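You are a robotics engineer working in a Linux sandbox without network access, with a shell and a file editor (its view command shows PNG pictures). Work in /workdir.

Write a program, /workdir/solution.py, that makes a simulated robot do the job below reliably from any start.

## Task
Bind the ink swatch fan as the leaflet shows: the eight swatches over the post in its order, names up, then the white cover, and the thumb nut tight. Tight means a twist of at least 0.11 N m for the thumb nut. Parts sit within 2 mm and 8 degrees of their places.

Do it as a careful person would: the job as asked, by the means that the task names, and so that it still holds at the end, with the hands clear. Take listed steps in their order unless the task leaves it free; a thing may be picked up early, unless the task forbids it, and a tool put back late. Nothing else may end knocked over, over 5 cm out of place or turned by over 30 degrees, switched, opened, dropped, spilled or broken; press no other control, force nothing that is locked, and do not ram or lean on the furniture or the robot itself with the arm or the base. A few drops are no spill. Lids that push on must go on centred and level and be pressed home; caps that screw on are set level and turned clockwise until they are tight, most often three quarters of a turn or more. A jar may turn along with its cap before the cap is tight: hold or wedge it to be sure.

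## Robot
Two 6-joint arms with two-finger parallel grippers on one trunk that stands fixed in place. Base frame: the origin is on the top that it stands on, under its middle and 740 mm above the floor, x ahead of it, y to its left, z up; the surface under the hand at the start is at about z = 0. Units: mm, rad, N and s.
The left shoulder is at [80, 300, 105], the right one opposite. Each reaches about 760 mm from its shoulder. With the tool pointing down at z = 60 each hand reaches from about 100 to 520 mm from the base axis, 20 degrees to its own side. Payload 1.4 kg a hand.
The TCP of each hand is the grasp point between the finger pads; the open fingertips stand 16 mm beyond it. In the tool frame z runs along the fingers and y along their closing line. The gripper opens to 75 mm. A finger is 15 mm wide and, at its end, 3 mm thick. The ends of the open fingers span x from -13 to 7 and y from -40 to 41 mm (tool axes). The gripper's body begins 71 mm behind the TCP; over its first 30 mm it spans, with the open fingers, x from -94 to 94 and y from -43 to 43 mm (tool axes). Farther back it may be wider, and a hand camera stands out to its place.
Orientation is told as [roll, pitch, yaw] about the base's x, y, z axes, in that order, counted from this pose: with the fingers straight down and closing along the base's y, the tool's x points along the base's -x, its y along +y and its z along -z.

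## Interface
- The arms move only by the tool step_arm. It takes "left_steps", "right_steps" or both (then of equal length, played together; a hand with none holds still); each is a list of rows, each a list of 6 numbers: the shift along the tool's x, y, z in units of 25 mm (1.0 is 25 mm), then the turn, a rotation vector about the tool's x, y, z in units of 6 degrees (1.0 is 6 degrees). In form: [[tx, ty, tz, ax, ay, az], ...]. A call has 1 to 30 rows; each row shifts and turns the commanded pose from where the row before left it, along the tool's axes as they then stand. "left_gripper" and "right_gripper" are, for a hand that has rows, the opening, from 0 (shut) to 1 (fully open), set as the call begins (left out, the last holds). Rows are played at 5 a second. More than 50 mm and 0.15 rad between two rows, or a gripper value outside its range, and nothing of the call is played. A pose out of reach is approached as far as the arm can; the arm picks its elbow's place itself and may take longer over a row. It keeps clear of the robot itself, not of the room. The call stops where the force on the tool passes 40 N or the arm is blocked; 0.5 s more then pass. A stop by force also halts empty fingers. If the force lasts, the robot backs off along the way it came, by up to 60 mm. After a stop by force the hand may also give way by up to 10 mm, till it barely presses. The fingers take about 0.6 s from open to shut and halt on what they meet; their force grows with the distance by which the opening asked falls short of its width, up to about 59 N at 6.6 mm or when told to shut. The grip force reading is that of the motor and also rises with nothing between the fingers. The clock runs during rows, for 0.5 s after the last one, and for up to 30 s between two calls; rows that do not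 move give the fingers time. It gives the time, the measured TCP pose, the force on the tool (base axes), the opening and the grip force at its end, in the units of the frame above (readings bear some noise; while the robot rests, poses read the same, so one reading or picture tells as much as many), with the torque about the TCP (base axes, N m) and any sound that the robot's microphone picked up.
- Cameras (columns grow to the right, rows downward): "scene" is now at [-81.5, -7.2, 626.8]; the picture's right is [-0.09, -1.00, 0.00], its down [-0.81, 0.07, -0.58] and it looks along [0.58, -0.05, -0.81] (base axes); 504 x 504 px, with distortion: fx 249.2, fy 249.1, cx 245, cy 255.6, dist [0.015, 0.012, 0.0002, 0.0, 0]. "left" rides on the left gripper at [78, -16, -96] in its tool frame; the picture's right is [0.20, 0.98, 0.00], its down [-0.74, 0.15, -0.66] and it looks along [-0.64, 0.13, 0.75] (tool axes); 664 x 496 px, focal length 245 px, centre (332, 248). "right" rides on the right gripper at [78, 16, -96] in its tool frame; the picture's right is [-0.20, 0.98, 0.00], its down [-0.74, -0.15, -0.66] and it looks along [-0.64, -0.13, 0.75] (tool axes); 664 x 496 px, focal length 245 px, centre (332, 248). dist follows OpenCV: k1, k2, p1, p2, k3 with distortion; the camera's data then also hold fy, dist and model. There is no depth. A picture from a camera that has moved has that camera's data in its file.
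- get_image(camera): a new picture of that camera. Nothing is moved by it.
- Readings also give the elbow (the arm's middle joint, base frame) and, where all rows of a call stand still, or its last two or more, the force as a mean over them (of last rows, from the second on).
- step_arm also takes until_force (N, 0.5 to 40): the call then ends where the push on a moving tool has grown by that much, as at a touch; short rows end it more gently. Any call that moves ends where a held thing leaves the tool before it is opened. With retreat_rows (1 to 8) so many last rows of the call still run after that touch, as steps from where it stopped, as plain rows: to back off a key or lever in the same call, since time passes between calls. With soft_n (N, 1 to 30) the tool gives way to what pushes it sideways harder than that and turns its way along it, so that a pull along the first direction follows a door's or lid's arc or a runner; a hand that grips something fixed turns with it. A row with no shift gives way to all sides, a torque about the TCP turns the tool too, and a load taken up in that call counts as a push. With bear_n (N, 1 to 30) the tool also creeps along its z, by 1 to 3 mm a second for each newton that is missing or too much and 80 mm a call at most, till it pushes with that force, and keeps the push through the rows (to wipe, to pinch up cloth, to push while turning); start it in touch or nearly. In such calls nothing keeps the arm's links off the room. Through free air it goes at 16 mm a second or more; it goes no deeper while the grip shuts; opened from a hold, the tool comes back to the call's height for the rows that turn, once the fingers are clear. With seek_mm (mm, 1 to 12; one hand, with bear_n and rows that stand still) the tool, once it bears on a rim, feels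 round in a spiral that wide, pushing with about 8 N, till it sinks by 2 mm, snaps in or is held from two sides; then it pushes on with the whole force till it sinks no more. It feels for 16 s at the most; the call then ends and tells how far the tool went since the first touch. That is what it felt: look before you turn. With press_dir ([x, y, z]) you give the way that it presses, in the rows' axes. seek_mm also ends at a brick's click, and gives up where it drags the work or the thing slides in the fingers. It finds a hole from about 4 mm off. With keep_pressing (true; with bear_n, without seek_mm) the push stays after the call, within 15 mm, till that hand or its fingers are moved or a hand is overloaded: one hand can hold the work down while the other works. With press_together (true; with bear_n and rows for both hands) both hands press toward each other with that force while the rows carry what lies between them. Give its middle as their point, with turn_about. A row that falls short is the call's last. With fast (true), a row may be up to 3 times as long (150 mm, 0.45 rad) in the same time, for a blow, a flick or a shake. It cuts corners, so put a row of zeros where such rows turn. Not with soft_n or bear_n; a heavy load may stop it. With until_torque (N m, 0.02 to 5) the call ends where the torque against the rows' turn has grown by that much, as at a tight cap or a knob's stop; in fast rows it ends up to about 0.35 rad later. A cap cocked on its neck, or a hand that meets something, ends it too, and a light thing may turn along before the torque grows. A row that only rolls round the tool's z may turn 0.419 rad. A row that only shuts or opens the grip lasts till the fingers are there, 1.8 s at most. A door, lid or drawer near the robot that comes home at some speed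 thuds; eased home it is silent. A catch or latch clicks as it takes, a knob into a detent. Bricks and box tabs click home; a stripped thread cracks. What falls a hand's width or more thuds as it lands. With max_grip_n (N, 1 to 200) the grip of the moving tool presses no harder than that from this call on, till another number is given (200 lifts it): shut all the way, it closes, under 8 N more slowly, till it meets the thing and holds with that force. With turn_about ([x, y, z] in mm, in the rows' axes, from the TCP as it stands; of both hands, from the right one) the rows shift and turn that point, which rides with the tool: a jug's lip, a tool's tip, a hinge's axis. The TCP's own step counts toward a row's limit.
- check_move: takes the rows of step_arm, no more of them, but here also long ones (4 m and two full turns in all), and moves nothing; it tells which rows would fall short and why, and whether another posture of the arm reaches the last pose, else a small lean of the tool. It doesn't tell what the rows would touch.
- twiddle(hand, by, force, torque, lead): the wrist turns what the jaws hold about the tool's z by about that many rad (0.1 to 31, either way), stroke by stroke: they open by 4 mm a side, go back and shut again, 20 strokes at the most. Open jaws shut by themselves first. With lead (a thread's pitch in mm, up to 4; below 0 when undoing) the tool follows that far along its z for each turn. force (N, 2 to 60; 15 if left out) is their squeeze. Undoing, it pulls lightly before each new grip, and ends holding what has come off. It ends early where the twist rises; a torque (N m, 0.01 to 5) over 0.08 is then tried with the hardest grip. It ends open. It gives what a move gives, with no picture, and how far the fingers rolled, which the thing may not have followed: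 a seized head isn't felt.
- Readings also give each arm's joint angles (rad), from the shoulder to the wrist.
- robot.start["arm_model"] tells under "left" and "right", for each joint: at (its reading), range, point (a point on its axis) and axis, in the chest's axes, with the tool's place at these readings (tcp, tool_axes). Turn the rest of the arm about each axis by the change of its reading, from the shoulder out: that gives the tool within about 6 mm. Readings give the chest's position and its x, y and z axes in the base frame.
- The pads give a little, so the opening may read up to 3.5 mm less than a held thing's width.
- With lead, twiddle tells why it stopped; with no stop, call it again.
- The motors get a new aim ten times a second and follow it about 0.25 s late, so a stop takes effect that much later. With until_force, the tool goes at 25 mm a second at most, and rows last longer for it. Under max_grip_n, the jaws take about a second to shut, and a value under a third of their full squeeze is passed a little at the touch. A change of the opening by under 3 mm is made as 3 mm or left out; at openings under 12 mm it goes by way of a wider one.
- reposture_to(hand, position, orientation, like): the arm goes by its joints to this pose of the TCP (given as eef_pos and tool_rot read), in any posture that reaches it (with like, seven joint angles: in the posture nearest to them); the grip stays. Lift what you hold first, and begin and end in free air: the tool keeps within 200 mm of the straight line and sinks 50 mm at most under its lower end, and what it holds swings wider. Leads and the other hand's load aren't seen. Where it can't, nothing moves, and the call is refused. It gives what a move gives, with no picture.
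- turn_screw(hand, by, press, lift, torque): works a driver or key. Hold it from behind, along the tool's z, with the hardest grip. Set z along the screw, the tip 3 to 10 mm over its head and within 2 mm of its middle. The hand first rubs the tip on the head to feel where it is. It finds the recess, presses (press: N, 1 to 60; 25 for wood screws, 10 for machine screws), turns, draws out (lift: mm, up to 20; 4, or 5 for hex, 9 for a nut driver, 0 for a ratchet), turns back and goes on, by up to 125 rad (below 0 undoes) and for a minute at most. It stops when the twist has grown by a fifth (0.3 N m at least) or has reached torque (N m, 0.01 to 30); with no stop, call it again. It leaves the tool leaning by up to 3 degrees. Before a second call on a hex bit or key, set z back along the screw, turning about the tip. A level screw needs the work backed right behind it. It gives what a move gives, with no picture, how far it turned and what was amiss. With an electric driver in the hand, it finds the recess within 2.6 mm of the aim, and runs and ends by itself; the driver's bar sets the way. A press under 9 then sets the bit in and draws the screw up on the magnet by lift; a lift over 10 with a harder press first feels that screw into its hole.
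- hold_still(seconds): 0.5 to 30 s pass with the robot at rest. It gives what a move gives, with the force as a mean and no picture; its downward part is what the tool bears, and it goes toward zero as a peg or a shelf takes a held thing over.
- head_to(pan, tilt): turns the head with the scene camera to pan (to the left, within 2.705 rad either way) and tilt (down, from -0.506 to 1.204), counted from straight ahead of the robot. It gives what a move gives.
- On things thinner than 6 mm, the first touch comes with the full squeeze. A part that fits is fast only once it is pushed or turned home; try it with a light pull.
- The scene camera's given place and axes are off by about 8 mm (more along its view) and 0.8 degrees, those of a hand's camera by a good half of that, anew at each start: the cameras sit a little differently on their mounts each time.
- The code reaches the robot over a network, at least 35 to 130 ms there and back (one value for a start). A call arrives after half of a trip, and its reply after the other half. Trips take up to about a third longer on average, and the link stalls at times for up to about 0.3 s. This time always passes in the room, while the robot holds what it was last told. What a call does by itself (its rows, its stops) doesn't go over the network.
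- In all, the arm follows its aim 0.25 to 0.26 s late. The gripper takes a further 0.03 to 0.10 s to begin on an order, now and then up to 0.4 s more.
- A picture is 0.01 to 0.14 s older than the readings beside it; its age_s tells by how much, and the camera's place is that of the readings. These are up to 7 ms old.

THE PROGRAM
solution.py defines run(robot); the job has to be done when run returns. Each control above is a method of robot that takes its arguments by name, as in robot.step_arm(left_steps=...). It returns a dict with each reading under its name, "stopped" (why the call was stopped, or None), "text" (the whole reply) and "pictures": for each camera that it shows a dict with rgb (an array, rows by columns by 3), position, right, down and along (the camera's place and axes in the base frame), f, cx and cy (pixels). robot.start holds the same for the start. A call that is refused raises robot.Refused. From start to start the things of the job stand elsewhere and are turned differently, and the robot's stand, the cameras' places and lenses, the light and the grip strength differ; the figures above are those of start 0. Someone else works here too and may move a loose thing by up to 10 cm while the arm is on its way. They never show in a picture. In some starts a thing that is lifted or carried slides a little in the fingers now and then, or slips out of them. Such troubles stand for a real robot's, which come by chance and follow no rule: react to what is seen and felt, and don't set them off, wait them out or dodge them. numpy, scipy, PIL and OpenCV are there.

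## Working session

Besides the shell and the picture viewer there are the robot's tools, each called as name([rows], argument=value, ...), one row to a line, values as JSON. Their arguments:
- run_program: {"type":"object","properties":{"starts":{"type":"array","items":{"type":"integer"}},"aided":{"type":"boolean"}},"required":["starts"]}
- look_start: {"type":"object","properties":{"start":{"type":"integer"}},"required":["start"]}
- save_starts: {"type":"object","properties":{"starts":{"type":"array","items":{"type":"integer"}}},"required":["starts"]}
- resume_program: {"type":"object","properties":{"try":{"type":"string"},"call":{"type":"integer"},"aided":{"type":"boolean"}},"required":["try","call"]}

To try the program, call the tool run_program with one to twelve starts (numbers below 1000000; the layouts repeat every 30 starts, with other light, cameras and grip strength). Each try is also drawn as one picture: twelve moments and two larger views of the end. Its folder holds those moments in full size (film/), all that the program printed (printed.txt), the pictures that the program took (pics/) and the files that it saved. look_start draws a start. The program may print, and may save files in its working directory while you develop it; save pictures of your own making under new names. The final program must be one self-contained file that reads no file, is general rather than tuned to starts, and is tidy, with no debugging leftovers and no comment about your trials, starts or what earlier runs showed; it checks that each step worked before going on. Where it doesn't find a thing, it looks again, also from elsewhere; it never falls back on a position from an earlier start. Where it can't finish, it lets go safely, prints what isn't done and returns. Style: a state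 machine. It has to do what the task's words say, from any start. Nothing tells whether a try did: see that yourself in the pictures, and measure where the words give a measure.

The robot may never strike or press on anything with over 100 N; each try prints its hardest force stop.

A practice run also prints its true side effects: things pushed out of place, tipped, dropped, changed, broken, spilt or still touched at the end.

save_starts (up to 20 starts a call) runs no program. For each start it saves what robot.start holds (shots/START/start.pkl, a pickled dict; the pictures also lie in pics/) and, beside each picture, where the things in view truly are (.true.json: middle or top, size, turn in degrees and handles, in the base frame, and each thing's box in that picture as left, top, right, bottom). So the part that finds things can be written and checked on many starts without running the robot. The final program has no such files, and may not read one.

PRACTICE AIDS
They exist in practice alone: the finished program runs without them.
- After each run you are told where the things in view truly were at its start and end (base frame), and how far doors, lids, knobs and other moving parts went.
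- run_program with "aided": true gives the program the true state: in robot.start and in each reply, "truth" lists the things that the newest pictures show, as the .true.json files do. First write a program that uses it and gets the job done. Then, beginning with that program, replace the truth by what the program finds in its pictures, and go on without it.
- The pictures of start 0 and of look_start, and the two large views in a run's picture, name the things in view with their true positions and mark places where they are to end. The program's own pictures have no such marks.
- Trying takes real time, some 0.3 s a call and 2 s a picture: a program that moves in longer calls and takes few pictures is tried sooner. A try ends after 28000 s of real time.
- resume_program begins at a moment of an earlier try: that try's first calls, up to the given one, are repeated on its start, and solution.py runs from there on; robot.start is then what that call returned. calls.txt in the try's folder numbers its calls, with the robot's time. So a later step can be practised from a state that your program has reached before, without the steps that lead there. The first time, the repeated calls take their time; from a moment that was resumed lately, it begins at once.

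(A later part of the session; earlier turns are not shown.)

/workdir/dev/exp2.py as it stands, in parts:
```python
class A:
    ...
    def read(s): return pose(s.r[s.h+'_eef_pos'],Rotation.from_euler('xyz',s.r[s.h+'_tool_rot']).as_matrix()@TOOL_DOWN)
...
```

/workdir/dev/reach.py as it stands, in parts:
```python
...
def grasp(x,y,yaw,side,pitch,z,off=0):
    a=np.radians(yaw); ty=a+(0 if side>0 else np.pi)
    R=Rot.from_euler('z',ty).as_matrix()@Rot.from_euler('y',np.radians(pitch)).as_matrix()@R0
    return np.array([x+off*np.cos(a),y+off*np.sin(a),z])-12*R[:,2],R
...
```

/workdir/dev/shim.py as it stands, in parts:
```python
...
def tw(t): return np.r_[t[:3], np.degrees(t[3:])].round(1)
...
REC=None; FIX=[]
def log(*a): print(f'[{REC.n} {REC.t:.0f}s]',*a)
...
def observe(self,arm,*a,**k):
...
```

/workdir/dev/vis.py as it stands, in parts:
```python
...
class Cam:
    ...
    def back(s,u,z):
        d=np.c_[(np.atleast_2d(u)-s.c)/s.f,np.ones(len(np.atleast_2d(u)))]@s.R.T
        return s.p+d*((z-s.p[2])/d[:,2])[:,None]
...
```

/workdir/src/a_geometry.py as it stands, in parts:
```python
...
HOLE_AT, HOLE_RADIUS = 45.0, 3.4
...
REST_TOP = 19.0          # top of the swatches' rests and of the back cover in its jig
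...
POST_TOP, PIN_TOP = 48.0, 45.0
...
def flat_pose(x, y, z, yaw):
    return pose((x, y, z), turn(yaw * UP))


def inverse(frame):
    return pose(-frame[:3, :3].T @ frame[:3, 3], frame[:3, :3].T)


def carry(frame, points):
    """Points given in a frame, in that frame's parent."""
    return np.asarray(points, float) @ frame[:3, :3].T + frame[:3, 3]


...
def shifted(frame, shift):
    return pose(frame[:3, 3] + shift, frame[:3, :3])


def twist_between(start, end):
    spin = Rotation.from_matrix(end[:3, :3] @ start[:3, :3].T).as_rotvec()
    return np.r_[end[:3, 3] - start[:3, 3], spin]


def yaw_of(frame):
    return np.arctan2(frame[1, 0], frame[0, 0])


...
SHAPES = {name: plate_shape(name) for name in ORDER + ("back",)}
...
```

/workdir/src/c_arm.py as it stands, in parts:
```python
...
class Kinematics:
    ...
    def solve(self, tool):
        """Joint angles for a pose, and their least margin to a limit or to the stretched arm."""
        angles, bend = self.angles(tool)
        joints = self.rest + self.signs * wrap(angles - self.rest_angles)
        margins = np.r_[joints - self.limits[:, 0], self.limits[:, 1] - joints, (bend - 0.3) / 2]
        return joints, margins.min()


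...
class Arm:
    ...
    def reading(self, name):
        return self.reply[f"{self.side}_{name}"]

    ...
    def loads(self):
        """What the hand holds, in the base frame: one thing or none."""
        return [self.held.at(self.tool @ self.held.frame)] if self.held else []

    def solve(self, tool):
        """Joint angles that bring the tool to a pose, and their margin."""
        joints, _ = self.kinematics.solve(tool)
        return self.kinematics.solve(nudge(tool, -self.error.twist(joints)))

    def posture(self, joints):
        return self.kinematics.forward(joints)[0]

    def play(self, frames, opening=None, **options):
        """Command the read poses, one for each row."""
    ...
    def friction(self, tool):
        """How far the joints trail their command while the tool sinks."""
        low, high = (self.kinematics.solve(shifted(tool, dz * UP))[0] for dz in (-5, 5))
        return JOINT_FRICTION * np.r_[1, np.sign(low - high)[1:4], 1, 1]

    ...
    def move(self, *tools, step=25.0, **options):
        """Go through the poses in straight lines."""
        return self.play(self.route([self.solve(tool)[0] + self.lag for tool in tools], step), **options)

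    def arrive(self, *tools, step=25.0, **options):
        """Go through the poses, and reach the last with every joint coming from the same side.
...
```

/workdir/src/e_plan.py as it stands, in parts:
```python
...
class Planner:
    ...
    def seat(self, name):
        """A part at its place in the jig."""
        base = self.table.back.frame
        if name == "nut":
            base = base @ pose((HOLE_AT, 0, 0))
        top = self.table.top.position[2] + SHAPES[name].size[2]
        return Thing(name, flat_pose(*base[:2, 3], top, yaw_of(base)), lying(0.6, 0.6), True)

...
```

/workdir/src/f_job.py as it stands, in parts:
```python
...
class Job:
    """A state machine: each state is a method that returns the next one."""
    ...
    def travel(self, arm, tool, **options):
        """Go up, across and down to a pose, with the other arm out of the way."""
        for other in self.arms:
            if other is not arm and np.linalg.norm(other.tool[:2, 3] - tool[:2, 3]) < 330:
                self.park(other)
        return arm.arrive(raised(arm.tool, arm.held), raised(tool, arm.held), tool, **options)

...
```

```bash
cd /workdir; cat src/e_plan.py src/f_job.py dev/shim.py dev/load.py dev/build.sh
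```

```text
# ---------------------------------------------------------------- planning

TRAVEL_HEIGHT = 60.0        # of the fingertips and the load, over the post
THREADING_HOLD = 40.0       # where along a plate it is held for threading: beside its hole
PITCHES = np.radians([0, -8, -15, -22, -29])
FINGER_ENDS = np.array([(x, y, 16.0) for x in (-4.2, 7) for y in (-20, 20)])


def grip_width(name):
    return 2 * NUT_RADIUS if name == "nut" else PLATE_WIDTH


def clear_opening(name):
    return grip_width(name) + 14


def gripper_points(name):
    """Points on the gripper's underside, from shut on a part to opened around it."""
    inner, outer = grip_width(name) / 2 + 1, clear_opening(name) / 2 + 3
    fingers = [(x, side * y, z) for z in np.arange(16, -63, -6.0) for side in (1, -1)
               for x in np.linspace(-4.2 - 0.9 * (16 - z), 7 + 0.1 * (16 - z), 2 + int((16 - z) / 8))
               for y in (inner, outer + 0.25 * (16 - z))]
    body = grid(np.linspace(-98, 98, 17), np.linspace(-66, 66, 12), -60).reshape(-1, 3)
    return np.vstack([fingers, body])


GRIPPER = {name: gripper_points(name) for name in PARTS}


def raised(tool, held=None):
    """The pose lifted to the height at which the hand travels."""
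    points = carry(tool, FINGER_ENDS if held is None else np.vstack([FINGER_ENDS, held.corners()]))
    return shifted(tool, max(TRAVEL_HEIGHT - points[:, 2].min(), 0) * UP)


class Grasp:
    """A way for an arm to hold a part; yaw, pitch and the place along it are in the part's frame."""

    def __init__(self, arm, yaw, pitch, along):
        self.arm, self.pitch, self.along = arm, pitch, along
        self.spin = turn(yaw * UP) @ turn((0, pitch, 0)) @ TOOL_DOWN

    def tool(self, part, floor=-np.inf):
        """The tool's pose on a part, with the fingers' ends no lower than the floor."""
        depth = NUT_HEAD - 1.5 if part.name == "nut" else thickness(part.name) + 2
        tool = part.frame @ pose((self.along, 0, -depth) - self.spin @ TIP, self.spin)
        return shifted(tool, max(floor - carry(tool, FINGER_ENDS)[:, 2].min(), 0) * UP)


class Planner:
    """Chooses how to take a part and, if need be, where to lay it out for a better hold."""

    def __init__(self, table, arms):
        self.table, self.arms = table, arms

    def floor(self, part):
        """The height of the board or the table under a part."""
        local = carry(inverse(self.table.jig), part.corners())
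        over_board = (np.abs(local[:, :2]) < (BOARD_LENGTH / 2, BOARD_WIDTH / 2)).all(1).any()
        return BOARD_TOP if over_board and part.corners()[:, 2].min() > BOARD_TOP - 3 else 0.0

    def freedom(self, grasp, part, floor):
        """The arm's margin to its limits at and over a grasp; below 0 if the hand would collide."""
        tool = grasp.tool(part, floor)
        margin = grasp.arm.solve(tool)[1]
        if margin < 0:
            return margin
        points = carry(tool, GRIPPER[part.name])
        if (points[:, 2] < self.table.heights(points, part.name) - 1.5).any():
            return -1.0
        return min(margin, grasp.arm.solve(raised(tool))[1])

    def seat(self, name):
        """A part at its place in the jig."""
        base = self.table.back.frame
        if name == "nut":
            base = base @ pose((HOLE_AT, 0, 0))
        top = self.table.top.position[2] + SHAPES[name].size[2]
        return Thing(name, flat_pose(*base[:2, 3], top, yaw_of(base)), lying(0.6, 0.6), True)

    def threading_grasps(self, name):
        """Holds that keep the hole in the camera's view, with their margins at the post."""
        seat = self.seat(name)
        grasps = [Grasp(arm, np.pi, pitch, THREADING_HOLD) for arm in self.arms for pitch in PITCHES]
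        rated = [(min(grasp.arm.solve(tool)[1] for tool in (grasp.tool(seat), raised(grasp.tool(seat)))),
                  grasp) for grasp in grasps]
        return [(margin, grasp) for margin, grasp in rated if margin > 0]

    def best(self, rated_grasps, parts, least):
        """The grasp that suits all the poses of a part best, if its margin is at least `least`."""
        best_score, best_grasp = -np.inf, None
        for margin, grasp in rated_grasps:
            for part in parts:
                if margin >= least:
                    margin = min(margin, self.freedom(grasp, part, self.floor(part)))
            score = min(margin, 0.25) - 0.25 * abs(grasp.pitch) - 0.001 * abs(grasp.along)
            if margin >= least and score > best_score:
                best_score, best_grasp = score, grasp
        return best_grasp

    def free_places(self, name):
        """Poses at which a part can lie on the bare board, those nearest the jig first."""
        jig, (length, width, height) = self.table.jig, SHAPES[name].size
        outline = grid(np.linspace(-length / 2 - 3, length / 2 + 3, 11),
                       np.linspace(-width / 2 - 6, width / 2 + 6, 5), 0).reshape(-1, 3)
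        inner = (np.abs(outline[:, :2]) < (0.45 * length, 0.45 * width)).all(1)
        centres = carry(jig, grid(np.arange(-140, 141, 20.0), np.arange(-110, 111, 10.0), 0)).reshape(-1, 3)
        places = []
        for yaw in yaw_of(jig) + np.radians(np.arange(0, 360, 15)):
            points = centres[:, None] + outline @ turn(yaw * UP).T
            heights = self.table.heights(points.reshape(-1, 3), name).reshape(len(centres), -1)
            free = (heights <= BOARD_TOP).all(1) & (heights[:, inner] == BOARD_TOP).all(1)
            places += [flat_pose(*centre[:2], BOARD_TOP + height, yaw) for centre in centres[free]]
        return sorted(places, key=lambda place: np.linalg.norm(place[:2, 3] - jig[:2, 3] + (80, 0)))

    def plan(self, part):
        """A grasp and where to lay the part out, or None for straight to the post; else None."""
        threading = self.threading_grasps(part.name)
        carrying = [Grasp(arm, yaw, pitch, along) for arm in self.arms for yaw in (0, np.pi)
                    for pitch in PITCHES[::2] for along in (0, -35, 35)]
        carrying = [(self.freedom(grasp, part, self.floor(part)), grasp) for grasp in carrying]
        for least in (0.15, 0.08, 0.03):
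            grasp = self.best(threading, [part], least)
            if grasp:
                return grasp, None
            if max([0] + [margin for margin, _ in threading]) < least:
                continue
            for place in self.free_places(part.name):
                laid = part.at(place)
                grasp = self.best(threading, [laid], least) and self.best(carrying, [laid], least)
                if grasp:
                    return grasp, place
        return None


# ---------------------------------------------------------------- the job

GRIP_FORCE = 25.0
PRESS_DEPTH = 3.0       # how far the command goes into the board to keep the fingertips on it


class Job:
    """A state machine: each state is a method that returns the next one."""

    def __init__(self, robot):
        self.robot = robot
        self.arms = [Arm(robot, "left"), Arm(robot, "right")]
        self.table = self.planner = self.grasp = self.place = None
        self.attempts = dict.fromkeys(PARTS, 0)

    @property
    def name(self):
        """The part that is next."""
        return PARTS[len(self.table.bound)]

    @property
    def part(self):
        return self.table.loose.get(self.name)

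    # ------------------------------------------------------------ moves

    def travel(self, arm, tool, **options):
        """Go up, across and down to a pose, with the other arm out of the way."""
        for other in self.arms:
            if other is not arm and np.linalg.norm(other.tool[:2, 3] - tool[:2, 3]) < 330:
                self.park(other)
        return arm.arrive(raised(arm.tool, arm.held), raised(tool, arm.held), tool, **options)

    def park(self, arm):
        home = pose((230, 440 * arm.outside, 140), TOOL_DOWN)
        arm.move(shifted(raised(arm.tool, arm.held), 15 * UP), home, step=35, opening=FULL_OPENING)

    def look_at(self, point):
        """Look at a point on the table with the arm that gets over it best."""
        options = []
        for arm in self.arms:
            heading = np.arctan2(*(point[:2] - arm.kinematics.points[0, :2])[::-1])
            for pitch in PITCHES:
                tool = pose((*point[:2], 105), turn(heading * UP) @ turn((0, pitch, 0)) @ TOOL_DOWN)
                options.append((min(arm.solve(tool)[1], 0.2) + 0.2 * pitch + 1e-5 * arm.outside * point[1], arm, tool))
        _, arm, tool = max(options, key=lambda option: option[0])
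        self.travel(arm, tool, opening=FULL_OPENING)
        return self.table.observe(arm)

    # ------------------------------------------------------------ states

    def survey(self):
        self.park(self.arms[0])
        self.table = survey(self.robot.get_image(camera="scene")["pictures"]["scene"])
        self.planner = Planner(self.table, self.arms)
        return self.calibrate

    def calibrate(self):
        for offset in ((-30, -190), (40, -150), (30, 220), (-40, 160)):
            view = self.look_at(self.table.jig[:3, 3] + (*offset, 0))
            for name in PARTS:
                if name not in self.table.loose:
                    self.table.find(view, name, ROUGHLY)
        return self.locate

    def locate(self):
        if not self.part.hole_known or self.part.doubt is not CLOSELY:
            self.look_at(self.part.position)
        return self.plan

    def plan(self):
        self.attempts[self.name] += 1
        if self.attempts[self.name] > 3:
            return None
        self.grasp, self.place = self.planner.plan(self.part)
        log("plan", self.name, self.grasp.arm.side, np.degrees(self.grasp.pitch), self.grasp.along, None if self.place is None else (self.place[:3, 3], np.degrees(yaw_of(self.place))))
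        return self.pick

    def pick(self):
        arm, part = self.grasp.arm, self.part
        floor = self.planner.floor(part)
        self.travel(arm, shifted(self.grasp.tool(part, floor), 22 * UP), opening=clear_opening(part.name))
        self.table.observe(arm)
        for _ in range(3):
            over = shifted(self.grasp.tool(part, floor), 5 * UP)
            arm.arrive(over)
            self.table.observe(arm)
            tool = self.grasp.tool(part, floor)
            miss = twist_between(arm.tool, shifted(tool, 5 * UP))
            log("pick miss", tw(miss))
            if np.linalg.norm(miss[:3]) < 1.5 and np.linalg.norm(miss[3:]) < 0.012:
                break
        on_floor = carry(tool, FINGER_ENDS)[:, 2].min() < floor + 0.5
        arm.sink(shifted(tool, -PRESS_DEPTH * on_floor * UP))
        log("sunk", tw(twist_between(tool, arm.tool)), arm.reading("ft_force"))
        arm.grip(0, rows=6, max_grip_n=GRIP_FORCE)
        log("grip", arm.opening, arm.reading("grasp_force"), tw(twist_between(tool, arm.tool)))
        del self.table.loose[part.name]
        arm.held = part.at(inverse(self.grasp.tool(part, floor)) @ part.frame)
        expected = arm.held.frame
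        arm.move(shifted(arm.tool, 25 * UP), step=10)
        view = self.table.observe(arm)
        log("in hand", arm.opening, view.load_match, tw(twist_between(expected, arm.held.frame)))
        if "load" not in view.seen:
            return None
        return self.thread if self.place is None else self.lay_out

    def lay_out(self):
        arm = self.grasp.arm

        def tool():
            level = self.place @ inverse(arm.held.frame)
            return shifted(level, max(BOARD_TOP - carry(level, FINGER_ENDS)[:, 2].min(), 0) * UP)

        self.travel(arm, shifted(tool(), 10 * UP))
        self.table.observe(arm)
        arm.sink(shifted(tool(), 0.5 * UP))
        arm.grip(clear_opening(self.name))
        self.table.loose[self.name], arm.held = arm.held.at(self.place, ABOUT), None
        arm.move(raised(arm.tool))
        view = self.table.observe(arm)
        log("laid", view.seen, tw(twist_between(self.place, self.part.frame)))
        return self.locate

    def thread(self):
        arm, seat = self.grasp.arm, self.planner.seat(self.name)
        height = seat.shape.size[2]

        def tool(bottom):
            base = self.table.back.frame
            return flat_pose(*base[:2, 3], bottom + height, yaw_of(base)) @ inverse(arm.held.frame)

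        def miss():
            return carry(inverse(self.table.back.frame), carry(arm.loads[0].frame, (HOLE_AT, 0, -height))) - (HOLE_AT, 0, POST_TOP - REST_TOP)

        self.travel(arm, tool(POST_TOP + 10))
        self.table.observe(arm)
        for _ in range(4):
            arm.arrive(tool(POST_TOP + 2.5))
            view = self.table.observe(arm)
            log("thread miss", miss(), np.degrees(twist_between(seat.frame, arm.loads[0].frame)[3:]), view.load_match)
            if np.linalg.norm(miss()[:2]) < 0.5:
                break
        arm.sink(tool(POST_TOP - 7), step=2.5)
        view = self.table.observe(arm)
        log("engaged", miss(), np.degrees(twist_between(seat.frame, arm.loads[0].frame)[3:]), view.load_match, arm.reading("ft_force"))
        if miss()[2] > -3:
            return None
        low = tool(self.table.top.position[2])
        arm.sink(shifted(low, (self.table.top.position[2] + 1 - carry(low, FINGER_ENDS)[:, 2].min()) * UP))
        view = self.table.observe(arm)
        log("lowered", miss(), np.degrees(twist_between(seat.frame, arm.loads[0].frame)[3:]), view.load_match, arm.reading("ft_force"))
        arm.grip(clear_opening(self.name))
        arm.held = None
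        self.table.bound.append(seat)
        arm.move(raised(arm.tool))
        view = self.table.observe(arm)
        log("bound", view.seen, tw(twist_between(self.table.back.frame, seat.frame)))
        return self.locate if self.name != "nut" else None


def run(robot):
    state = Job(robot).survey
    while state:
        state = state()


# ---- development only
import pickle, time, os, traceback
np.set_printoptions(suppress=True, linewidth=220, precision=2)
def tw(t): return np.r_[t[:3], np.degrees(t[3:])].round(1)
class Rec:
    def __init__(s, robot): s.r=robot; s.start=robot.start; s.Refused=robot.Refused; s.calls=[]; s.n=0; s.t=0
    def __getattr__(s, name):
        def f(**kw):
            r=getattr(s.r,name)(**kw); s.n+=1; s.t=r.get('time_s',s.t)
            s.calls.append((name,kw,{**r,'pictures':{c:{k:v for k,v in p.items() if k!='rgb'} for c,p in r.get('pictures',{}).items()}}))
            if r.get('stopped'): log('STOPPED',name,r['stopped'])
            if name not in('step_arm','get_image') or any(k in kw for k in('bear_n','until_force','until_torque')): log('TEXT',name,[l for l in r['text'].split('\n') if not l.startswith(('left_','right_','chest','head','time'))])
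            for k in r:
                if 'sound' in k and r[k]: log('SOUND',r[k])
            return r
        return f
REC=None; FIX=[]
def log(*a): print(f'[{REC.n} {REC.t:.0f}s]',*a)
_observe=Table.observe
def observe(self,arm,*a,**k):
    v=_observe(self,arm,*a,**k); d=v.debug
    FIX.append((arm.side,d['joints'],d['twist'],d['remaining'],d['total'],REC.n))
    log('   see',arm.side[0],tw(d['innovation']),f"n{d['tries']}",d['total'],' '.join(f'{n[:3]}{c}/{s}' for n,(c,s) in d['matches'].items()),getattr(v,'load_match',''),{n:round(h,2) for n,h in d['holes'].items()} or '')
    im=v.rgb*(0.6+0.4*v.clear[...,None]); im=cv2.resize(im[:340],None,fx=2,fy=2,interpolation=cv2.INTER_CUBIC).clip(0,255).astype(np.uint8).copy()
    for t in d['things']+([arm.held.at(v.carrier@arm.held.frame)] if arm.held else []):
        for p in v.project(carry(t.frame,t.shape.points)):
            if np.abs(p).max()<2000: cv2.circle(im,tuple(((p+.5)*2-.5).round().astype(int)),1,(0,255,255),-1)
    os.makedirs('o',exist_ok=True); cv2.imwrite(f'o/{REC.n:03d}.jpg',im[...,::-1],[cv2.IMWRITE_JPEG_QUALITY,88])
    return v
Table.observe=observe
_run=run
def run(robot):
    global REC
    REC=Rec(robot); t0=time.time()
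    try: (experiment if 'experiment' in globals() else _run)(REC)
    except Exception: print(traceback.format_exc())
    print('real',round(time.time()-t0),'cpu',round(time.process_time()))
    pickle.dump((robot.start,REC.calls,FIX),open('log.pkl','wb'))
import pickle,json,sys,time,glob
exec(''.join(open(f).read() for f in sorted(glob.glob('/workdir/src/*.py'))))
np.set_printoptions(suppress=True,linewidth=220,precision=2)
def short(n): return n.replace(' swatch','').replace('fan front ','').replace('thumb ','').replace('fan back cover','back')
def truth(s): return {short(t['name']):t for t in json.load(open(f'/workdir/shots/{s}/pics/000_scene.true.json'))['things']}
def start(s): return pickle.load(open(f'/workdir/shots/{s}/start.pkl','rb'))
def tw(t): return np.r_[t[:3],np.degrees(t[3:])]
def overlay(view,things,sc=2,rows=340):
    im=view.rgb*(0.6+0.4*view.clear[...,None]); im=cv2.resize(im[:rows],None,fx=sc,fy=sc,interpolation=cv2.INTER_CUBIC).clip(0,255).astype(np.uint8).copy()
    for t in things:
        for p in view.project(carry(t.frame,t.shape.points)):
            if np.abs(p).max()<2000: cv2.circle(im,tuple(((p+.5)*sc-.5).round().astype(int)),1,(0,255,255),-1)
    return im[...,::-1]
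def line(v):
    d=v.debug; return f"innov {tw(d['innovation']).round(1)} n{d['tries']} {d['total']} "+' '.join(f'{n[:3]}{c}/{s}' for n,(c,s) in d['matches'].items())+' '+' '.join(f"H{n[:3]}{np.array(h,float).round(2)}" for n,h in d['holes'].items())
#!/bin/bash
cd /workdir; cat src/*.py dev/shim.py "$@" > solution.py; python3 -m py_compile solution.py && wc -l solution.py
```

```bash
cd /workdir; ls runs/006_start2 runs/006_start2/o; cat runs/006_start2/printed.txt
```

```text
runs/006_start2:
calls.txt
film
film.png
log.pkl
o
pics
printed.txt
solution.py

runs/006_start2/o:
004.jpg
006.jpg
008.jpg
011.jpg
013.jpg
015.jpg
019.jpg
021.jpg
023.jpg
025.jpg
027.jpg
029.jpg
031.jpg
[4 9s]    see r [-2.  -4.1  1.5  0.3  0.9 -0.3] n1 [639 695] boa89/89 blo67/91 bac49/78 red42/42 ora58/58 yel88/88 blu85/85 pur14/14 bro84/86 gre13/14 cov50/50  {'yellow': np.float32(-1.01), 'blue': np.float32(0.64), 'brown': np.float32(-1.14)}
[6 12s]    see r [-0.2 -0.  -0.5 -0.1 -0.  -0. ] n1 [810 863] boa72/78 blo108/122 bac85/96 red18/18 ora96/96 yel94/98 blu60/61 pur46/46 bro101/110 nut54/62 cov76/76  
[8 16s]    see l [-2.5 -0.5  1.7  0.  -0.8  4.7] n2 [527 541] boa65/65 blo57/62 bac48/51 red43/43 ora53/53 gre47/47 pur73/79 bro0/0 gre45/45 cov96/96  {'red': np.float32(-1.36), 'orange': np.float32(0.55), 'green': np.float32(-0.81), 'purple': np.float32(0.78), 'grey': np.float32(1.11), 'cover': np.float32(-1.75)}
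[11 24s]    see l [-1.5 -0.6  0.7  0.4 -0.2  0.5] n1 [859 915] boa112/112 blo22/43 bac20/36 red107/109 ora108/110 yel55/57 gre72/72 blu83/83 pur102/102 bro37/38 gre94/101 cov47/52  
[11 24s] plan red left 0.0 40.0 None
[13 28s]    see l [ 0.8  0.8 -0.9  0.4 -0.2  0.1] n1 [483 505] boa81/81 blo53/60 bac53/62 red105/110 ora27/27 gre88/89 bro37/37 gre39/39  
[15 30s]    see l [0.1 0.2 0.1 0.1 0.1 0.1] n1 [410 434] boa73/73 blo51/60 bac53/60 red105/110 gre80/83 bro13/13 gre35/35  
[15 30s] pick miss [ 0.5 -0.8  0.4 -0.1 -0.2  0.1]
[16 31s] sunk [ 0.2 -0.7  0.5  0.1  0.   0.4] [-0.2, 0.7, 1.5]
[17 34s] grip 37.4 22.2 [-0.8 -0.4 -1.2  0.3  0.   0.3]
[19 35s]    see l [-0.5 -0.6 -0.4 -0.  -0.2 -0.2] n1 [389 412] boa82/82 blo60/67 bac61/75 ora0/0 gre96/98 bro46/46 gre44/44 ((51, 58), 0.5418106317520142) 
[19 35s] in hand 37.4 ((51, 58), 0.5418106317520142) [-1.3  0.3 -0.9  1.3  0.   0.1]
[21 40s]    see l [-1.   0.8 -0.5 -0.2  0.8  0.1] n1 [252 273] boa67/67 blo50/62 bac16/22 ora92/95 blu22/22 bro5/5 ((44, 59), 0.3680117130279541) 
[23 42s]    see l [ 0.1 -0.1  0.1  0.  -0.   0.1] n1 [238 251] boa62/62 blo54/61 bac11/16 ora95/96 blu16/16 ((48, 59), 0.34350863099098206) 
[23 42s] thread miss [1.38 0.76 1.68] [0.3  0.13 0.06] ((48, 59), 0.34350863099098206)
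[25 45s]    see l [ 0.  -0.   0.1 -0.   0.   0. ] n1 [236 263] boa63/63 blo47/62 bac12/18 ora92/92 blu20/21 bro2/7 ((45, 60), 0.3328533470630646) 
[25 45s] thread miss [-0.34 -1.39  1.99] [-0.06  0.69  0.05] ((45, 60), 0.3328533470630646)
[27 47s]    see l [-0.2 -0.2 -0.3  0.  -0.   0. ] n1 [235 262] boa64/64 blo44/62 bac11/18 ora93/93 blu20/20 bro3/5 ((46, 59), 0.357127845287323) 
[27 47s] thread miss [0.09 0.5  3.81] [-0.45 -0.11 -0.08] ((46, 59), 0.357127845287323)
[29 49s]    see l [-0.2  0.3 -0.1  0.  -0.   0. ] n1 [229 260] boa62/62 blo43/62 bac12/18 ora93/94 blu18/19 bro1/5 ((44, 60), 0.34723976254463196) 
[29 49s] thread miss [0.27 0.35 2.37] [-0.17  0.02  0.07] ((44, 60), 0.34723976254463196)
[31 51s]    see l [-0.1 -0.   0.4  0.   0.  -0. ] n1 [221 245] boa60/60 blo45/61 bac8/16 ora95/95 blu13/13 ((51, 60), 0.35477063059806824) 
[31 51s] engaged [ 0.7   0.94 -0.81] [ 0.25 -0.31 -0.03] ((51, 60), 0.35477063059806824) [0.1, 0.1, 4.3]
real 62 cpu 6
```

```bash
cd /workdir; python3 dev/tile.py view/t.png 2 0.75 runs/006_start2/o/015.jpg runs/006_start2/o/019.jpg runs/006_start2/o/029.jpg runs/006_start2/o/031.jpg; cat dev/tile.py
```

```text
import sys,cv2,numpy as np
# usage: tile.py out cols scale files...
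out,cols,sc=sys.argv[1],int(sys.argv[2]),float(sys.argv[3])
ims=[]
for f in sys.argv[4:]:
    crop=None
    if '@' in f: f,c=f.split('@'); crop=[int(x) for x in c.split(',')]
    im=cv2.imread(f)
    if crop: im=im[crop[1]:crop[3],crop[0]:crop[2]]
    im=cv2.resize(im,None,fx=sc,fy=sc,interpolation=cv2.INTER_CUBIC if sc>1 else cv2.INTER_AREA)
    cv2.putText(im,f.split('/')[-1][:-4],(3,14),0,0.5,(0,0,255),1); ims.append(im)
H=max(i.shape[0] for i in ims);W=max(i.shape[1] for i in ims)
ims=[cv2.copyMakeBorder(i,0,H-i.shape[0],0,W-i.shape[1],0) for i in ims]
while len(ims)%cols: ims.append(np.zeros_like(ims[0]))
cv2.imwrite(out,np.vstack([np.hstack(ims[i:i+cols]) for i in range(0,len(ims),cols)]))
```

View /workdir/view/t.png

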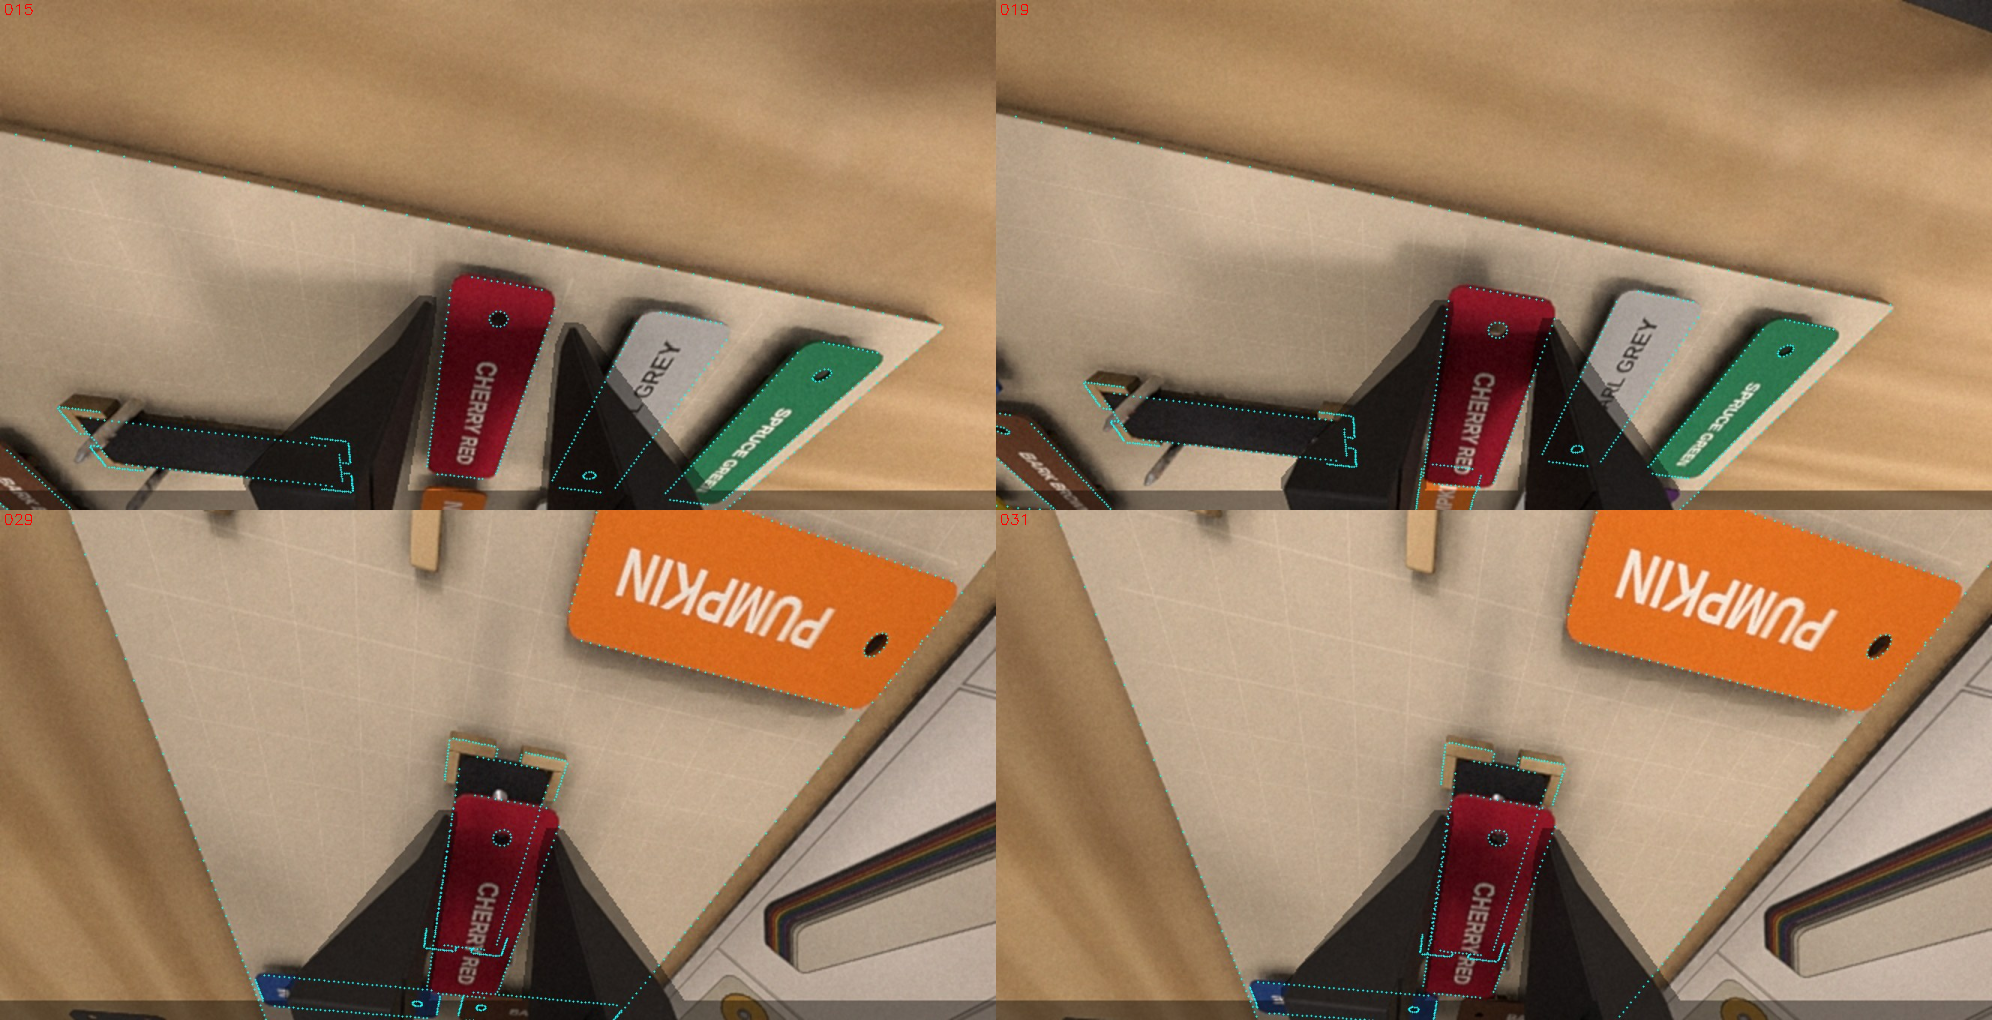

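```bash
cd /workdir; ls runs/006_start2/pics | head -40; python3 dev/tile.py view/t.png 3 5 runs/006_start2/pics/0{19,29,31}_left.png@270,140,400,260 2>&1 | tail -1
```

```text
000_left.json
000_left.png
000_right.json
000_right.png
000_scene.json
000_scene.png
002_scene.json
002_scene.png
005_right.json
005_right.png
007_right.json
007_right.png
010_left.json
010_left.png
014_left.json
014_left.png
016_left.json
016_left.png
019_left.json
019_left.png
023_left.json
023_left.png
027_left.json
027_left.png
029_left.json
029_left.png
031_left.json
031_left.png
034_left.json
034_left.png
036_left.json
036_left.png
038_left.json
038_left.png
```

```bash
cd /workdir; cat runs/006_start2/calls.txt | cut -c1-150 | tail -12; python3 dev/tile.py view/t.png 3 5 runs/006_start2/pics/0{23,36,38}_left.png@270,160,400,280 2>&1 | tail -1
```

```text
20 40.3 s step_arm
21 40.3 s get_image
22 42.4 s step_arm
23 42.4 s get_image
24 44.6 s step_arm
25 44.7 s get_image
26 47.0 s step_arm
27 47.0 s get_image
28 49.0 s step_arm
29 49.1 s get_image
30 50.8 s step_arm
31 50.8 s get_image
```

View /workdir/view/t.png

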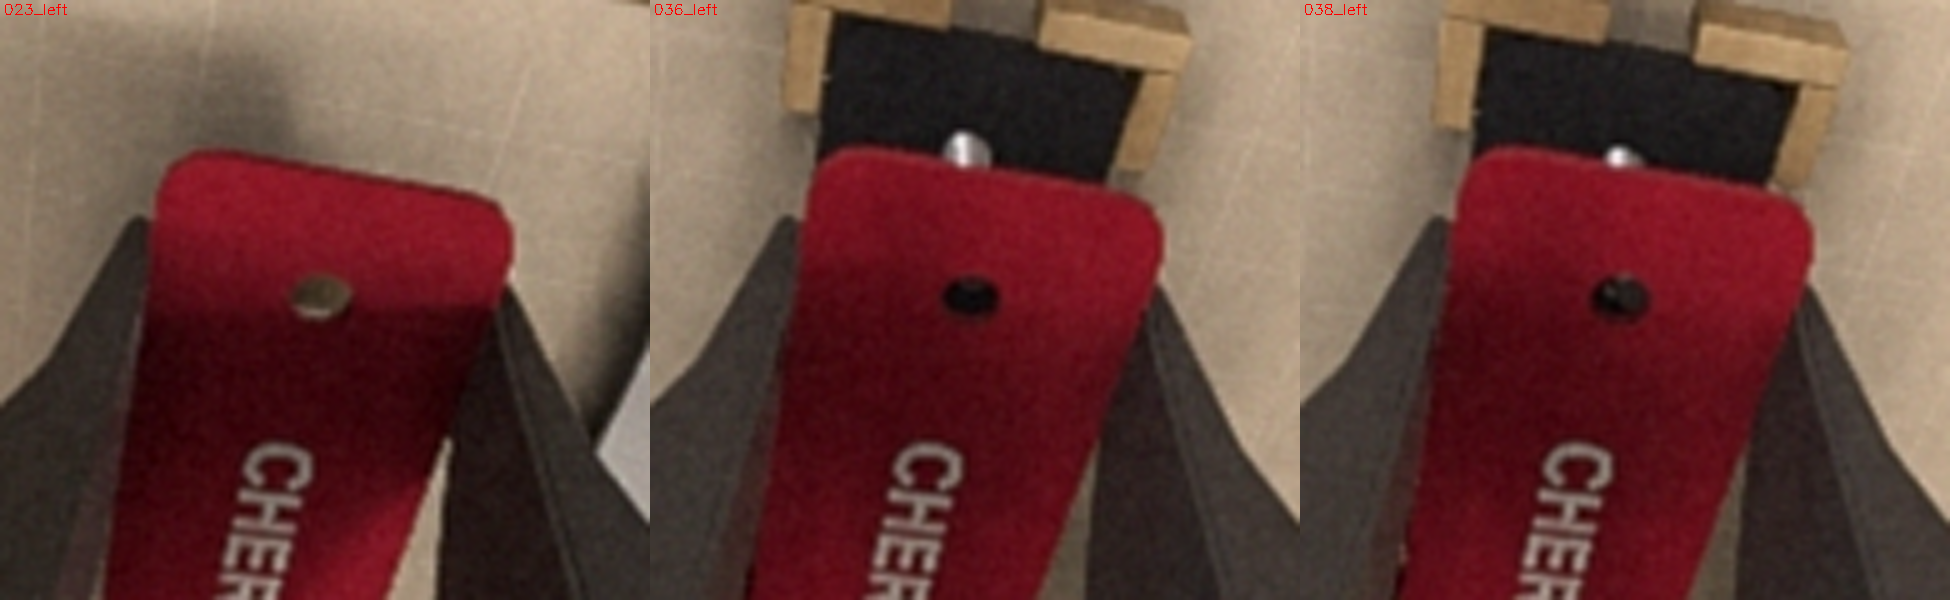

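```bash
cd /workdir; python3 - <<'E'
s=open('dev/shim.py').read()
s=s.replace('''_run=run
def run(robot):''','''class _P(pickle.Pickler):
    def persistent_id(s,o):
        if o is REC: return 'REC'
        if isinstance(o,(type,np.ndarray)):
            for k,v in globals().items():
                if v is o and (isinstance(o,np.ndarray) or o.__module__==Job.__module__): return k
        for k,v in SHAPES.items():
            if v is o: return 'S:'+k
class _U(pickle.Unpickler):
    def persistent_load(s,k): return SHAPES[k[2:]] if k.startswith('S:') else globals()[k]
def save_job(job,state):
    os.makedirs('s',exist_ok=True)
    for a in job.arms: a.reply={k:v for k,v in a.reply.items() if k!='pictures'}
    with open(f's/{REC.n:03d}_{state}.pkl','wb') as f: _P(f).dump(job)
def load_job(path):
    import glob
    path=glob.glob('/workdir/runs/'+path)[0]; REC.n=int(os.path.basename(path)[:3])
    return _U(open(path,'rb')).load()
def drive(job,state,stop=None):
    while state:
        if stop and stop(job,state): return state
        save_job(job,state.__name__); log('STATE',state.__name__,job.name if job.table else '')
        state=state()
def _run(robot):
    job=Job(robot); drive(job,job.survey)
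def run(robot):''')
open('dev/shim.py','w').write(s)
E
cat > dev/x1.py <<'E'
def experiment(robot):
    job=Job(robot); drive(job,job.survey,lambda j,s:s.__name__=='thread')
    save_job(job,'thread')
    self=job; arm, seat = self.grasp.arm, self.planner.seat(self.name)
    height = seat.shape.size[2]
    def tool(bottom,d=(0,0)):
        base = self.table.back.frame
        return flat_pose(*carry(base,(*d,0))[:2], bottom + height, yaw_of(base)) @ inverse(arm.held.frame)
    def miss():
        return carry(inverse(self.table.back.frame), carry(arm.loads[0].frame, (HOLE_AT, 0, -height))) - (HOLE_AT, 0, POST_TOP - REST_TOP)
    def show(t):
        self.table.observe(arm); log('>>',t,miss(),np.degrees(twist_between(seat.frame, arm.loads[0].frame)[3:]),'hold',tw(twist_between(h0,arm.held.frame)),arm.reading('ft_force'))
    h0=arm.held.frame
    self.travel(arm, tool(POST_TOP + 10)); show('over')
    for d in [(0,0),(1.5,0),(0,1.5),(-1.5,0),(0,-1.5),(2,2)]:
        arm.arrive(tool(POST_TOP + 3,d)); show(f'hover {d}')
        base=arm.posture(arm.solve(tool(POST_TOP,d))[0]+arm.lag+arm.friction(tool(POST_TOP)))
        rows=[shifted(base,np.array([r*np.cos(k*np.pi/2),r*np.sin(k*np.pi/2),z])) for k,(r,z) in enumerate(zip([0,0,1,2,2,3,3,3,3,3,3,2,1,0],[-1,-3,-5,-6,-7,-7,-7,-7,-7,-7,-7,-7,-7,-7]))]
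        arm.play(rows); show('wiggled')
        arm.move(tool(POST_TOP+10),step=6)
    arm.arrive(tool(POST_TOP + 3,(2,1))); show('hover')
    arm.play([arm.command]*3,bear_n=5,seek_mm=4); log(arm.reply['text'][-600:]); show('seek')
E
dev/build.sh dev/x1.py
```

```text
1348 solution.py
```

run_program(starts=[2])

```text
start 2: the program ran to its end; ended at 102 s after 55 calls; force stops 0; side effects: sf red is still touched; picture: runs/007_start2/film.png
truly, at the start (base frame, mm): red swatch middle [252.0, 135.0, 20.0], turned 0.0 degrees; orange swatch middle [388.0, 135.0, 20.0], turned -180.0 degrees; yellow swatch middle [388.0, -185.0, 20.0], turned 0.0 degrees; green swatch middle [252.0, 275.0, 20.0], turned 0.0 degrees; blue swatch middle [252.0, -115.0, 20.0], turned -180.0 degrees; purple swatch middle [388.0, 275.0, 20.0], turned -180.0 degrees; brown swatch middle [388.0, -115.0, 20.0], turned 0.0 degrees; grey swatch middle [252.0, 205.0, 20.0], turned -180.0 degrees; fan front cover middle [388.0, 205.0, 21.0], turned 0.0 degrees; thumb nut middle [413.0, -233.0, 17.0], turned 114.0 degrees; fan back cover middle [320.0, 10.0, 32.0], turned -90.0 degrees; beige project board middle [320.0, 10.0, 23.0], turned -90.0 degrees; leaflet middle [580.0, 10.0, 133.0], turned -90.0 degrees; green t-shirt middle [521.0, 698.0, 34.0], its own corners (two of the hem, then the upper outer ends) [[489.0, 687.0, 13.0], [515.0, 680.0, 5.0], [579.0, 612.0, 5.0], [494.0, 798.0, 6.0]], the middle of its top edge [565.0, 715.0, 6.0], 21% lying open; shirt basket middle [520.0, 700.0, 43.0], turned -90.0 degrees
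truly, at the end (base frame, mm): red swatch middle [318.0, 13.0, 47.0], turned -90.0 degrees; orange swatch middle [388.0, 135.0, 20.0], turned 180.0 degrees; yellow swatch middle [388.0, -185.0, 20.0], turned 0.0 degrees; green swatch middle [252.0, 275.0, 20.0], turned 0.0 degrees; blue swatch middle [252.0, -115.0, 20.0], turned 180.0 degrees; purple swatch middle [388.0, 275.0, 20.0], turned 180.0 degrees; brown swatch middle [388.0, -115.0, 20.0], turned 0.0 degrees; grey swatch middle [252.0, 205.0, 20.0], turned 180.0 degrees; fan front cover middle [388.0, 205.0, 21.0], turned 0.0 degrees; thumb nut middle [413.0, -233.0, 17.0], turned 114.0 degrees; fan back cover middle [320.0, 10.0, 32.0], turned -90.0 degrees; beige project board middle [320.0, 10.0, 23.0], turned -90.0 degrees; leaflet middle [580.0, 10.0, 133.0], turned -90.0 degrees
62/62 blo46/62 bac8/18 ora93/93 blu19/19 ((39, 52), 0.3387637734413147) 
[40 67s] >> wiggled [-1.16  0.32 -1.09] [ 0.13 -1.08  0.2 ] hold [ 0.3 -0.2  0.2 -2.2 -0.6 -0. ] [-0.7, 0.2, 3.7]
[43 70s]    see l [ 0.3  0.1 -0.2 -0.  -0.   0.1] n1 [236 264] boa63/63 blo48/62 bac8/18 ora94/98 blu23/23 ((40, 52), 0.3212766647338867) 
[43 70s] >> hover (0, -1.5) [ 0.76 -2.04  3.48] [-0.   -0.03  0.06] hold [ 0.2 -0.1  0.5 -2.2 -0.8 -0.1] [-0.7, 0.9, 1.5]
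[45 74s]    see l [-0.1 -0.   0.2  0.  -0.  -0. ] n1 [226 254] boa61/61 blo42/62 bac8/16 ora96/96 blu19/19 ((41, 52), 0.3221213221549988) 
[45 74s] >> wiggled [-0.09 -1.54 -1.32] [-0.07 -0.77  0.25] hold [ 0.2 -0.1  0.5 -2.2 -0.8 -0.2] [-1.1, 0.5, 4.5]
[48 77s]    see l [ 0.3 -0.1 -0.1 -0.1  0.1  0.1] n1 [234 259] boa62/62 blo44/61 bac9/16 ora101/102 blu18/18 ((43, 52), 0.33046194911003113) 
[48 77s] >> hover (2, 2) [2.18 0.99 2.16] [-0.04  0.28 -0.03] hold [ 0.2 -0.   0.4 -2.1 -0.7  0. ] [0.0, -0.4, 1.4]
[50 80s]    see l [-0.6 -0.   0.2  0.1 -0.1 -0. ] n1 [230 254] boa60/60 blo44/60 bac9/15 ora100/102 blu17/17 ((39, 51), 0.3375355899333954) 
[50 80s] >> wiggled [ 2.25  1.63 -1.47] [ 0.09 -0.82  0.04] hold [ 0.1 -0.1  0.4 -2.  -0.9  0.1] [-0.1, 1.3, 4.5]
[53 84s]    see l [ 1.  -0.1 -0.4 -0.1  0.1 -0. ] n1 [240 257] boa62/62 blo49/58 bac9/16 ora102/103 blu18/18 ((40, 50), 0.3152904808521271) 
[53 84s] >> hover [2.83 1.25 1.81] [0.19 0.14 0.03] hold [ 0.2 -0.1  0.3 -2.1 -0.8 -0. ] [-0.6, 1.8, -0.2]
[54 102s] TEXT step_arm ["left joints allow a turn about the tool's z of: [1.222, -2.967]", 'the left tool went since the first touch: [-0.1, -0.5, -0.1]']
[54 102s] 87.1, 334.0]
right_eef_pos: [232.8, -437.2, 139.9]
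right_tool_rot: [-0.021, -0.009, 0.005]
right_ft_force: [-0.9, 1.1, -0.5]
right_mean force: [-0.39, 0.52, -0.35]
right_torque: [0.0, 0.0, 0.0]
right_width: 74.9
right_grasp_force: 0.1
right_joint angles: [-0.555, -0.075, 0.0, 1.838, 1.361, 1.583, -0.56]
right_elbow: [59.9, -300.1, 368.0]
left joints allow a turn about the tool's z of: [1.222, -2.967]
the left tool went since the first touch: [-0.1, -0.5, -0.1]
chest position: [0.0, 0.2, 105.0]
chest axes: [[1.0, 0.0, 0.0001], [0.0, 1.0, 0.0], [-0.0001, 0.0, 1.0]]
head pan, tilt: [0.063, 1.014]
[55 102s]    see l [-0.2  0.5  0.6  0.2 -0.1  0. ] n1 [229 245] boa59/59 blo49/59 bac9/14 ora102/103 blu10/10 ((43, 52), 0.35085946321487427) 
[55 102s] >> seek [ 2.85  0.72 -1.34] [ 1.54 -1.51 -0.58] hold [ 0.2  0.   0.4 -2.  -0.8  0.1] [-0.5, -1.8, 7.4]
real 166 cpu 6
```

```bash
cd /workdir; grep '>>' runs/007_start2/printed.txt; python3 - <<'E'
import pickle,numpy as np
np.set_printoptions(suppress=True,precision=2,linewidth=200)
s,calls,fix=pickle.load(open('runs/007_start2/log.pkl','rb'))
for i,(n,k,r) in enumerate(calls[19:],20):
    if n=='step_arm': print(i,r['left_eef_pos'],r['left_ft_force'],r.get('left_mean force'),r['left_torque'])
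E
```

```text
[21 40s] >> over [ 2.16 -0.81  8.81] [-0.5  -0.24  0.75] hold [ 0.3 -0.   0.3 -0.9 -0.7 -0.1] [1.1, -0.5, 0.4]
[23 42s] >> hover (0, 0) [ 0.43 -0.39  2.81] [-0.4  -0.84 -0.65] hold [ 0.2 -0.   0.4 -1.6 -0.7  0.2] [0.5, 0.7, 1.0]
[25 46s] >> wiggled [ 1.21  1.05 -1.15] [ 0.19 -0.19 -0.01] hold [ 0.3 -0.1  0.1 -1.6 -0.9  0.2] [-0.4, -0.9, 3.6]
[28 49s] >> hover (1.5, 0) [2.75 0.09 4.21] [ 0.29 -0.39  0.35] hold [ 0.4 -0.2  0.2 -2.  -0.7 -0.1] [-2.7, 3.8, 0.3]
[30 53s] >> wiggled [  1.38   0.03 -11.93] [0.69 0.27 0.07] hold [ 0.4 -0.1  0.1 -1.8 -0.6  0.2] [0.1, 0.0, 0.0]
[33 56s] >> hover (0, 1.5) [0.67 2.29 1.55] [ 0.13 -0.03  0.5 ] hold [ 0.4 -0.2  0.2 -2.  -0.6 -0.1] [-0.8, 0.9, -0.3]
[35 60s] >> wiggled [ 0.03  1.26 -0.96] [ 0.01 -0.64 -0.05] hold [ 0.4 -0.2 -0.  -1.9 -0.7  0.2] [-0.5, 0.2, 3.4]
[38 63s] >> hover (-1.5, 0) [-1.91 -0.78  3.46] [-0.25  0.2   0.16] hold [ 0.4 -0.1  0.2 -1.7 -0.6  0. ] [0.1, 0.8, 0.9]
[40 67s] >> wiggled [-1.16  0.32 -1.09] [ 0.13 -1.08  0.2 ] hold [ 0.3 -0.2  0.2 -2.2 -0.6 -0. ] [-0.7, 0.2, 3.7]
[43 70s] >> hover (0, -1.5) [ 0.76 -2.04  3.48] [-0.   -0.03  0.06] hold [ 0.2 -0.1  0.5 -2.2 -0.8 -0.1] [-0.7, 0.9, 1.5]
[45 74s] >> wiggled [-0.09 -1.54 -1.32] [-0.07 -0.77  0.25] hold [ 0.2 -0.1  0.5 -2.2 -0.8 -0.2] [-1.1, 0.5, 4.5]
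[48 77s] >> hover (2, 2) [2.18 0.99 2.16] [-0.04  0.28 -0.03] hold [ 0.2 -0.   0.4 -2.1 -0.7  0. ] [0.0, -0.4, 1.4]
[50 80s] >> wiggled [ 2.25  1.63 -1.47] [ 0.09 -0.82  0.04] hold [ 0.1 -0.1  0.4 -2.  -0.9  0.1] [-0.1, 1.3, 4.5]
[53 84s] >> hover [2.83 1.25 1.81] [0.19 0.14 0.03] hold [ 0.2 -0.1  0.3 -2.1 -0.8 -0. ] [-0.6, 1.8, -0.2]
[55 102s] >> seek [ 2.85  0.72 -1.34] [ 1.54 -1.51 -0.58] hold [ 0.2  0.   0.4 -2.  -0.8  0.1] [-0.5, -1.8, 7.4]
20 [323.0, 50.5, 68.5] [1.1, -0.5, 0.4] None [0.02, 0.07, 0.0]
22 [322.1, 48.8, 62.4] [0.5, 0.7, 1.0] None [0.03, 0.01, -0.02]
24 [321.2, 49.9, 57.9] [-0.4, -0.9, 3.6] None [-0.03, 0.04, -0.03]
26 [322.2, 50.3, 69.2] [-2.7, 2.0, -2.2] None [-0.02, -0.03, 0.04]
27 [322.1, 51.0, 63.2] [-2.7, 3.8, 0.3] None [0.01, 0.01, -0.06]
29 [321.8, 50.3, 47.3] [0.1, 0.0, 0.0] None [-0.01, -0.02, -0.01]
31 [321.5, 50.3, 64.9] [-0.4, 0.9, -1.4] None [0.02, -0.04, -0.04]
32 [319.8, 49.3, 60.7] [-0.8, 0.9, -0.3] None [-0.04, 0.04, -0.02]
34 [321.0, 48.5, 57.9] [-0.5, 0.2, 3.4] None [-0.03, 0.04, 0.0]
36 [322.3, 48.6, 71.5] [-2.5, 1.5, -0.8] None [0.02, -0.05, 0.02]
37 [322.8, 46.5, 62.6] [0.1, 0.8, 0.9] None [0.01, 0.0, -0.03]
39 [322.1, 47.4, 58.0] [-0.7, 0.2, 3.7] None [-0.01, 0.02, -0.02]
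41 [322.5, 50.5, 69.3] [-4.1, 2.7, -2.2] None [-0.03, -0.03, 0.1]
42 [324.4, 49.3, 63.1] [-0.7, 0.9, 1.5] None [-0.04, 0.05, -0.01]
44 [324.0, 48.5, 58.1] [-1.1, 0.5, 4.5] None [-0.09, 0.02, 0.03]
46 [323.2, 49.3, 72.1] [-1.6, 3.7, -0.4] None [0.02, -0.09, -0.01]
47 [321.1, 50.8, 61.6] [0.0, -0.4, 1.4] None [0.0, 0.04, -0.03]
49 [320.7, 50.9, 57.9] [-0.1, 1.3, 4.5] None [-0.05, -0.03, 0.0]
51 [321.1, 50.6, 69.4] [-2.7, 1.9, -2.1] None [0.01, -0.03, 0.03]
52 [320.5, 51.5, 61.4] [-0.6, 1.8, -0.2] None [-0.02, 0.02, -0.04]
54 [320.6, 50.8, 57.6] [-0.5, -1.8, 7.4] [0.16, -0.43, 7.0] [0.02, -0.02, -0.01]
```

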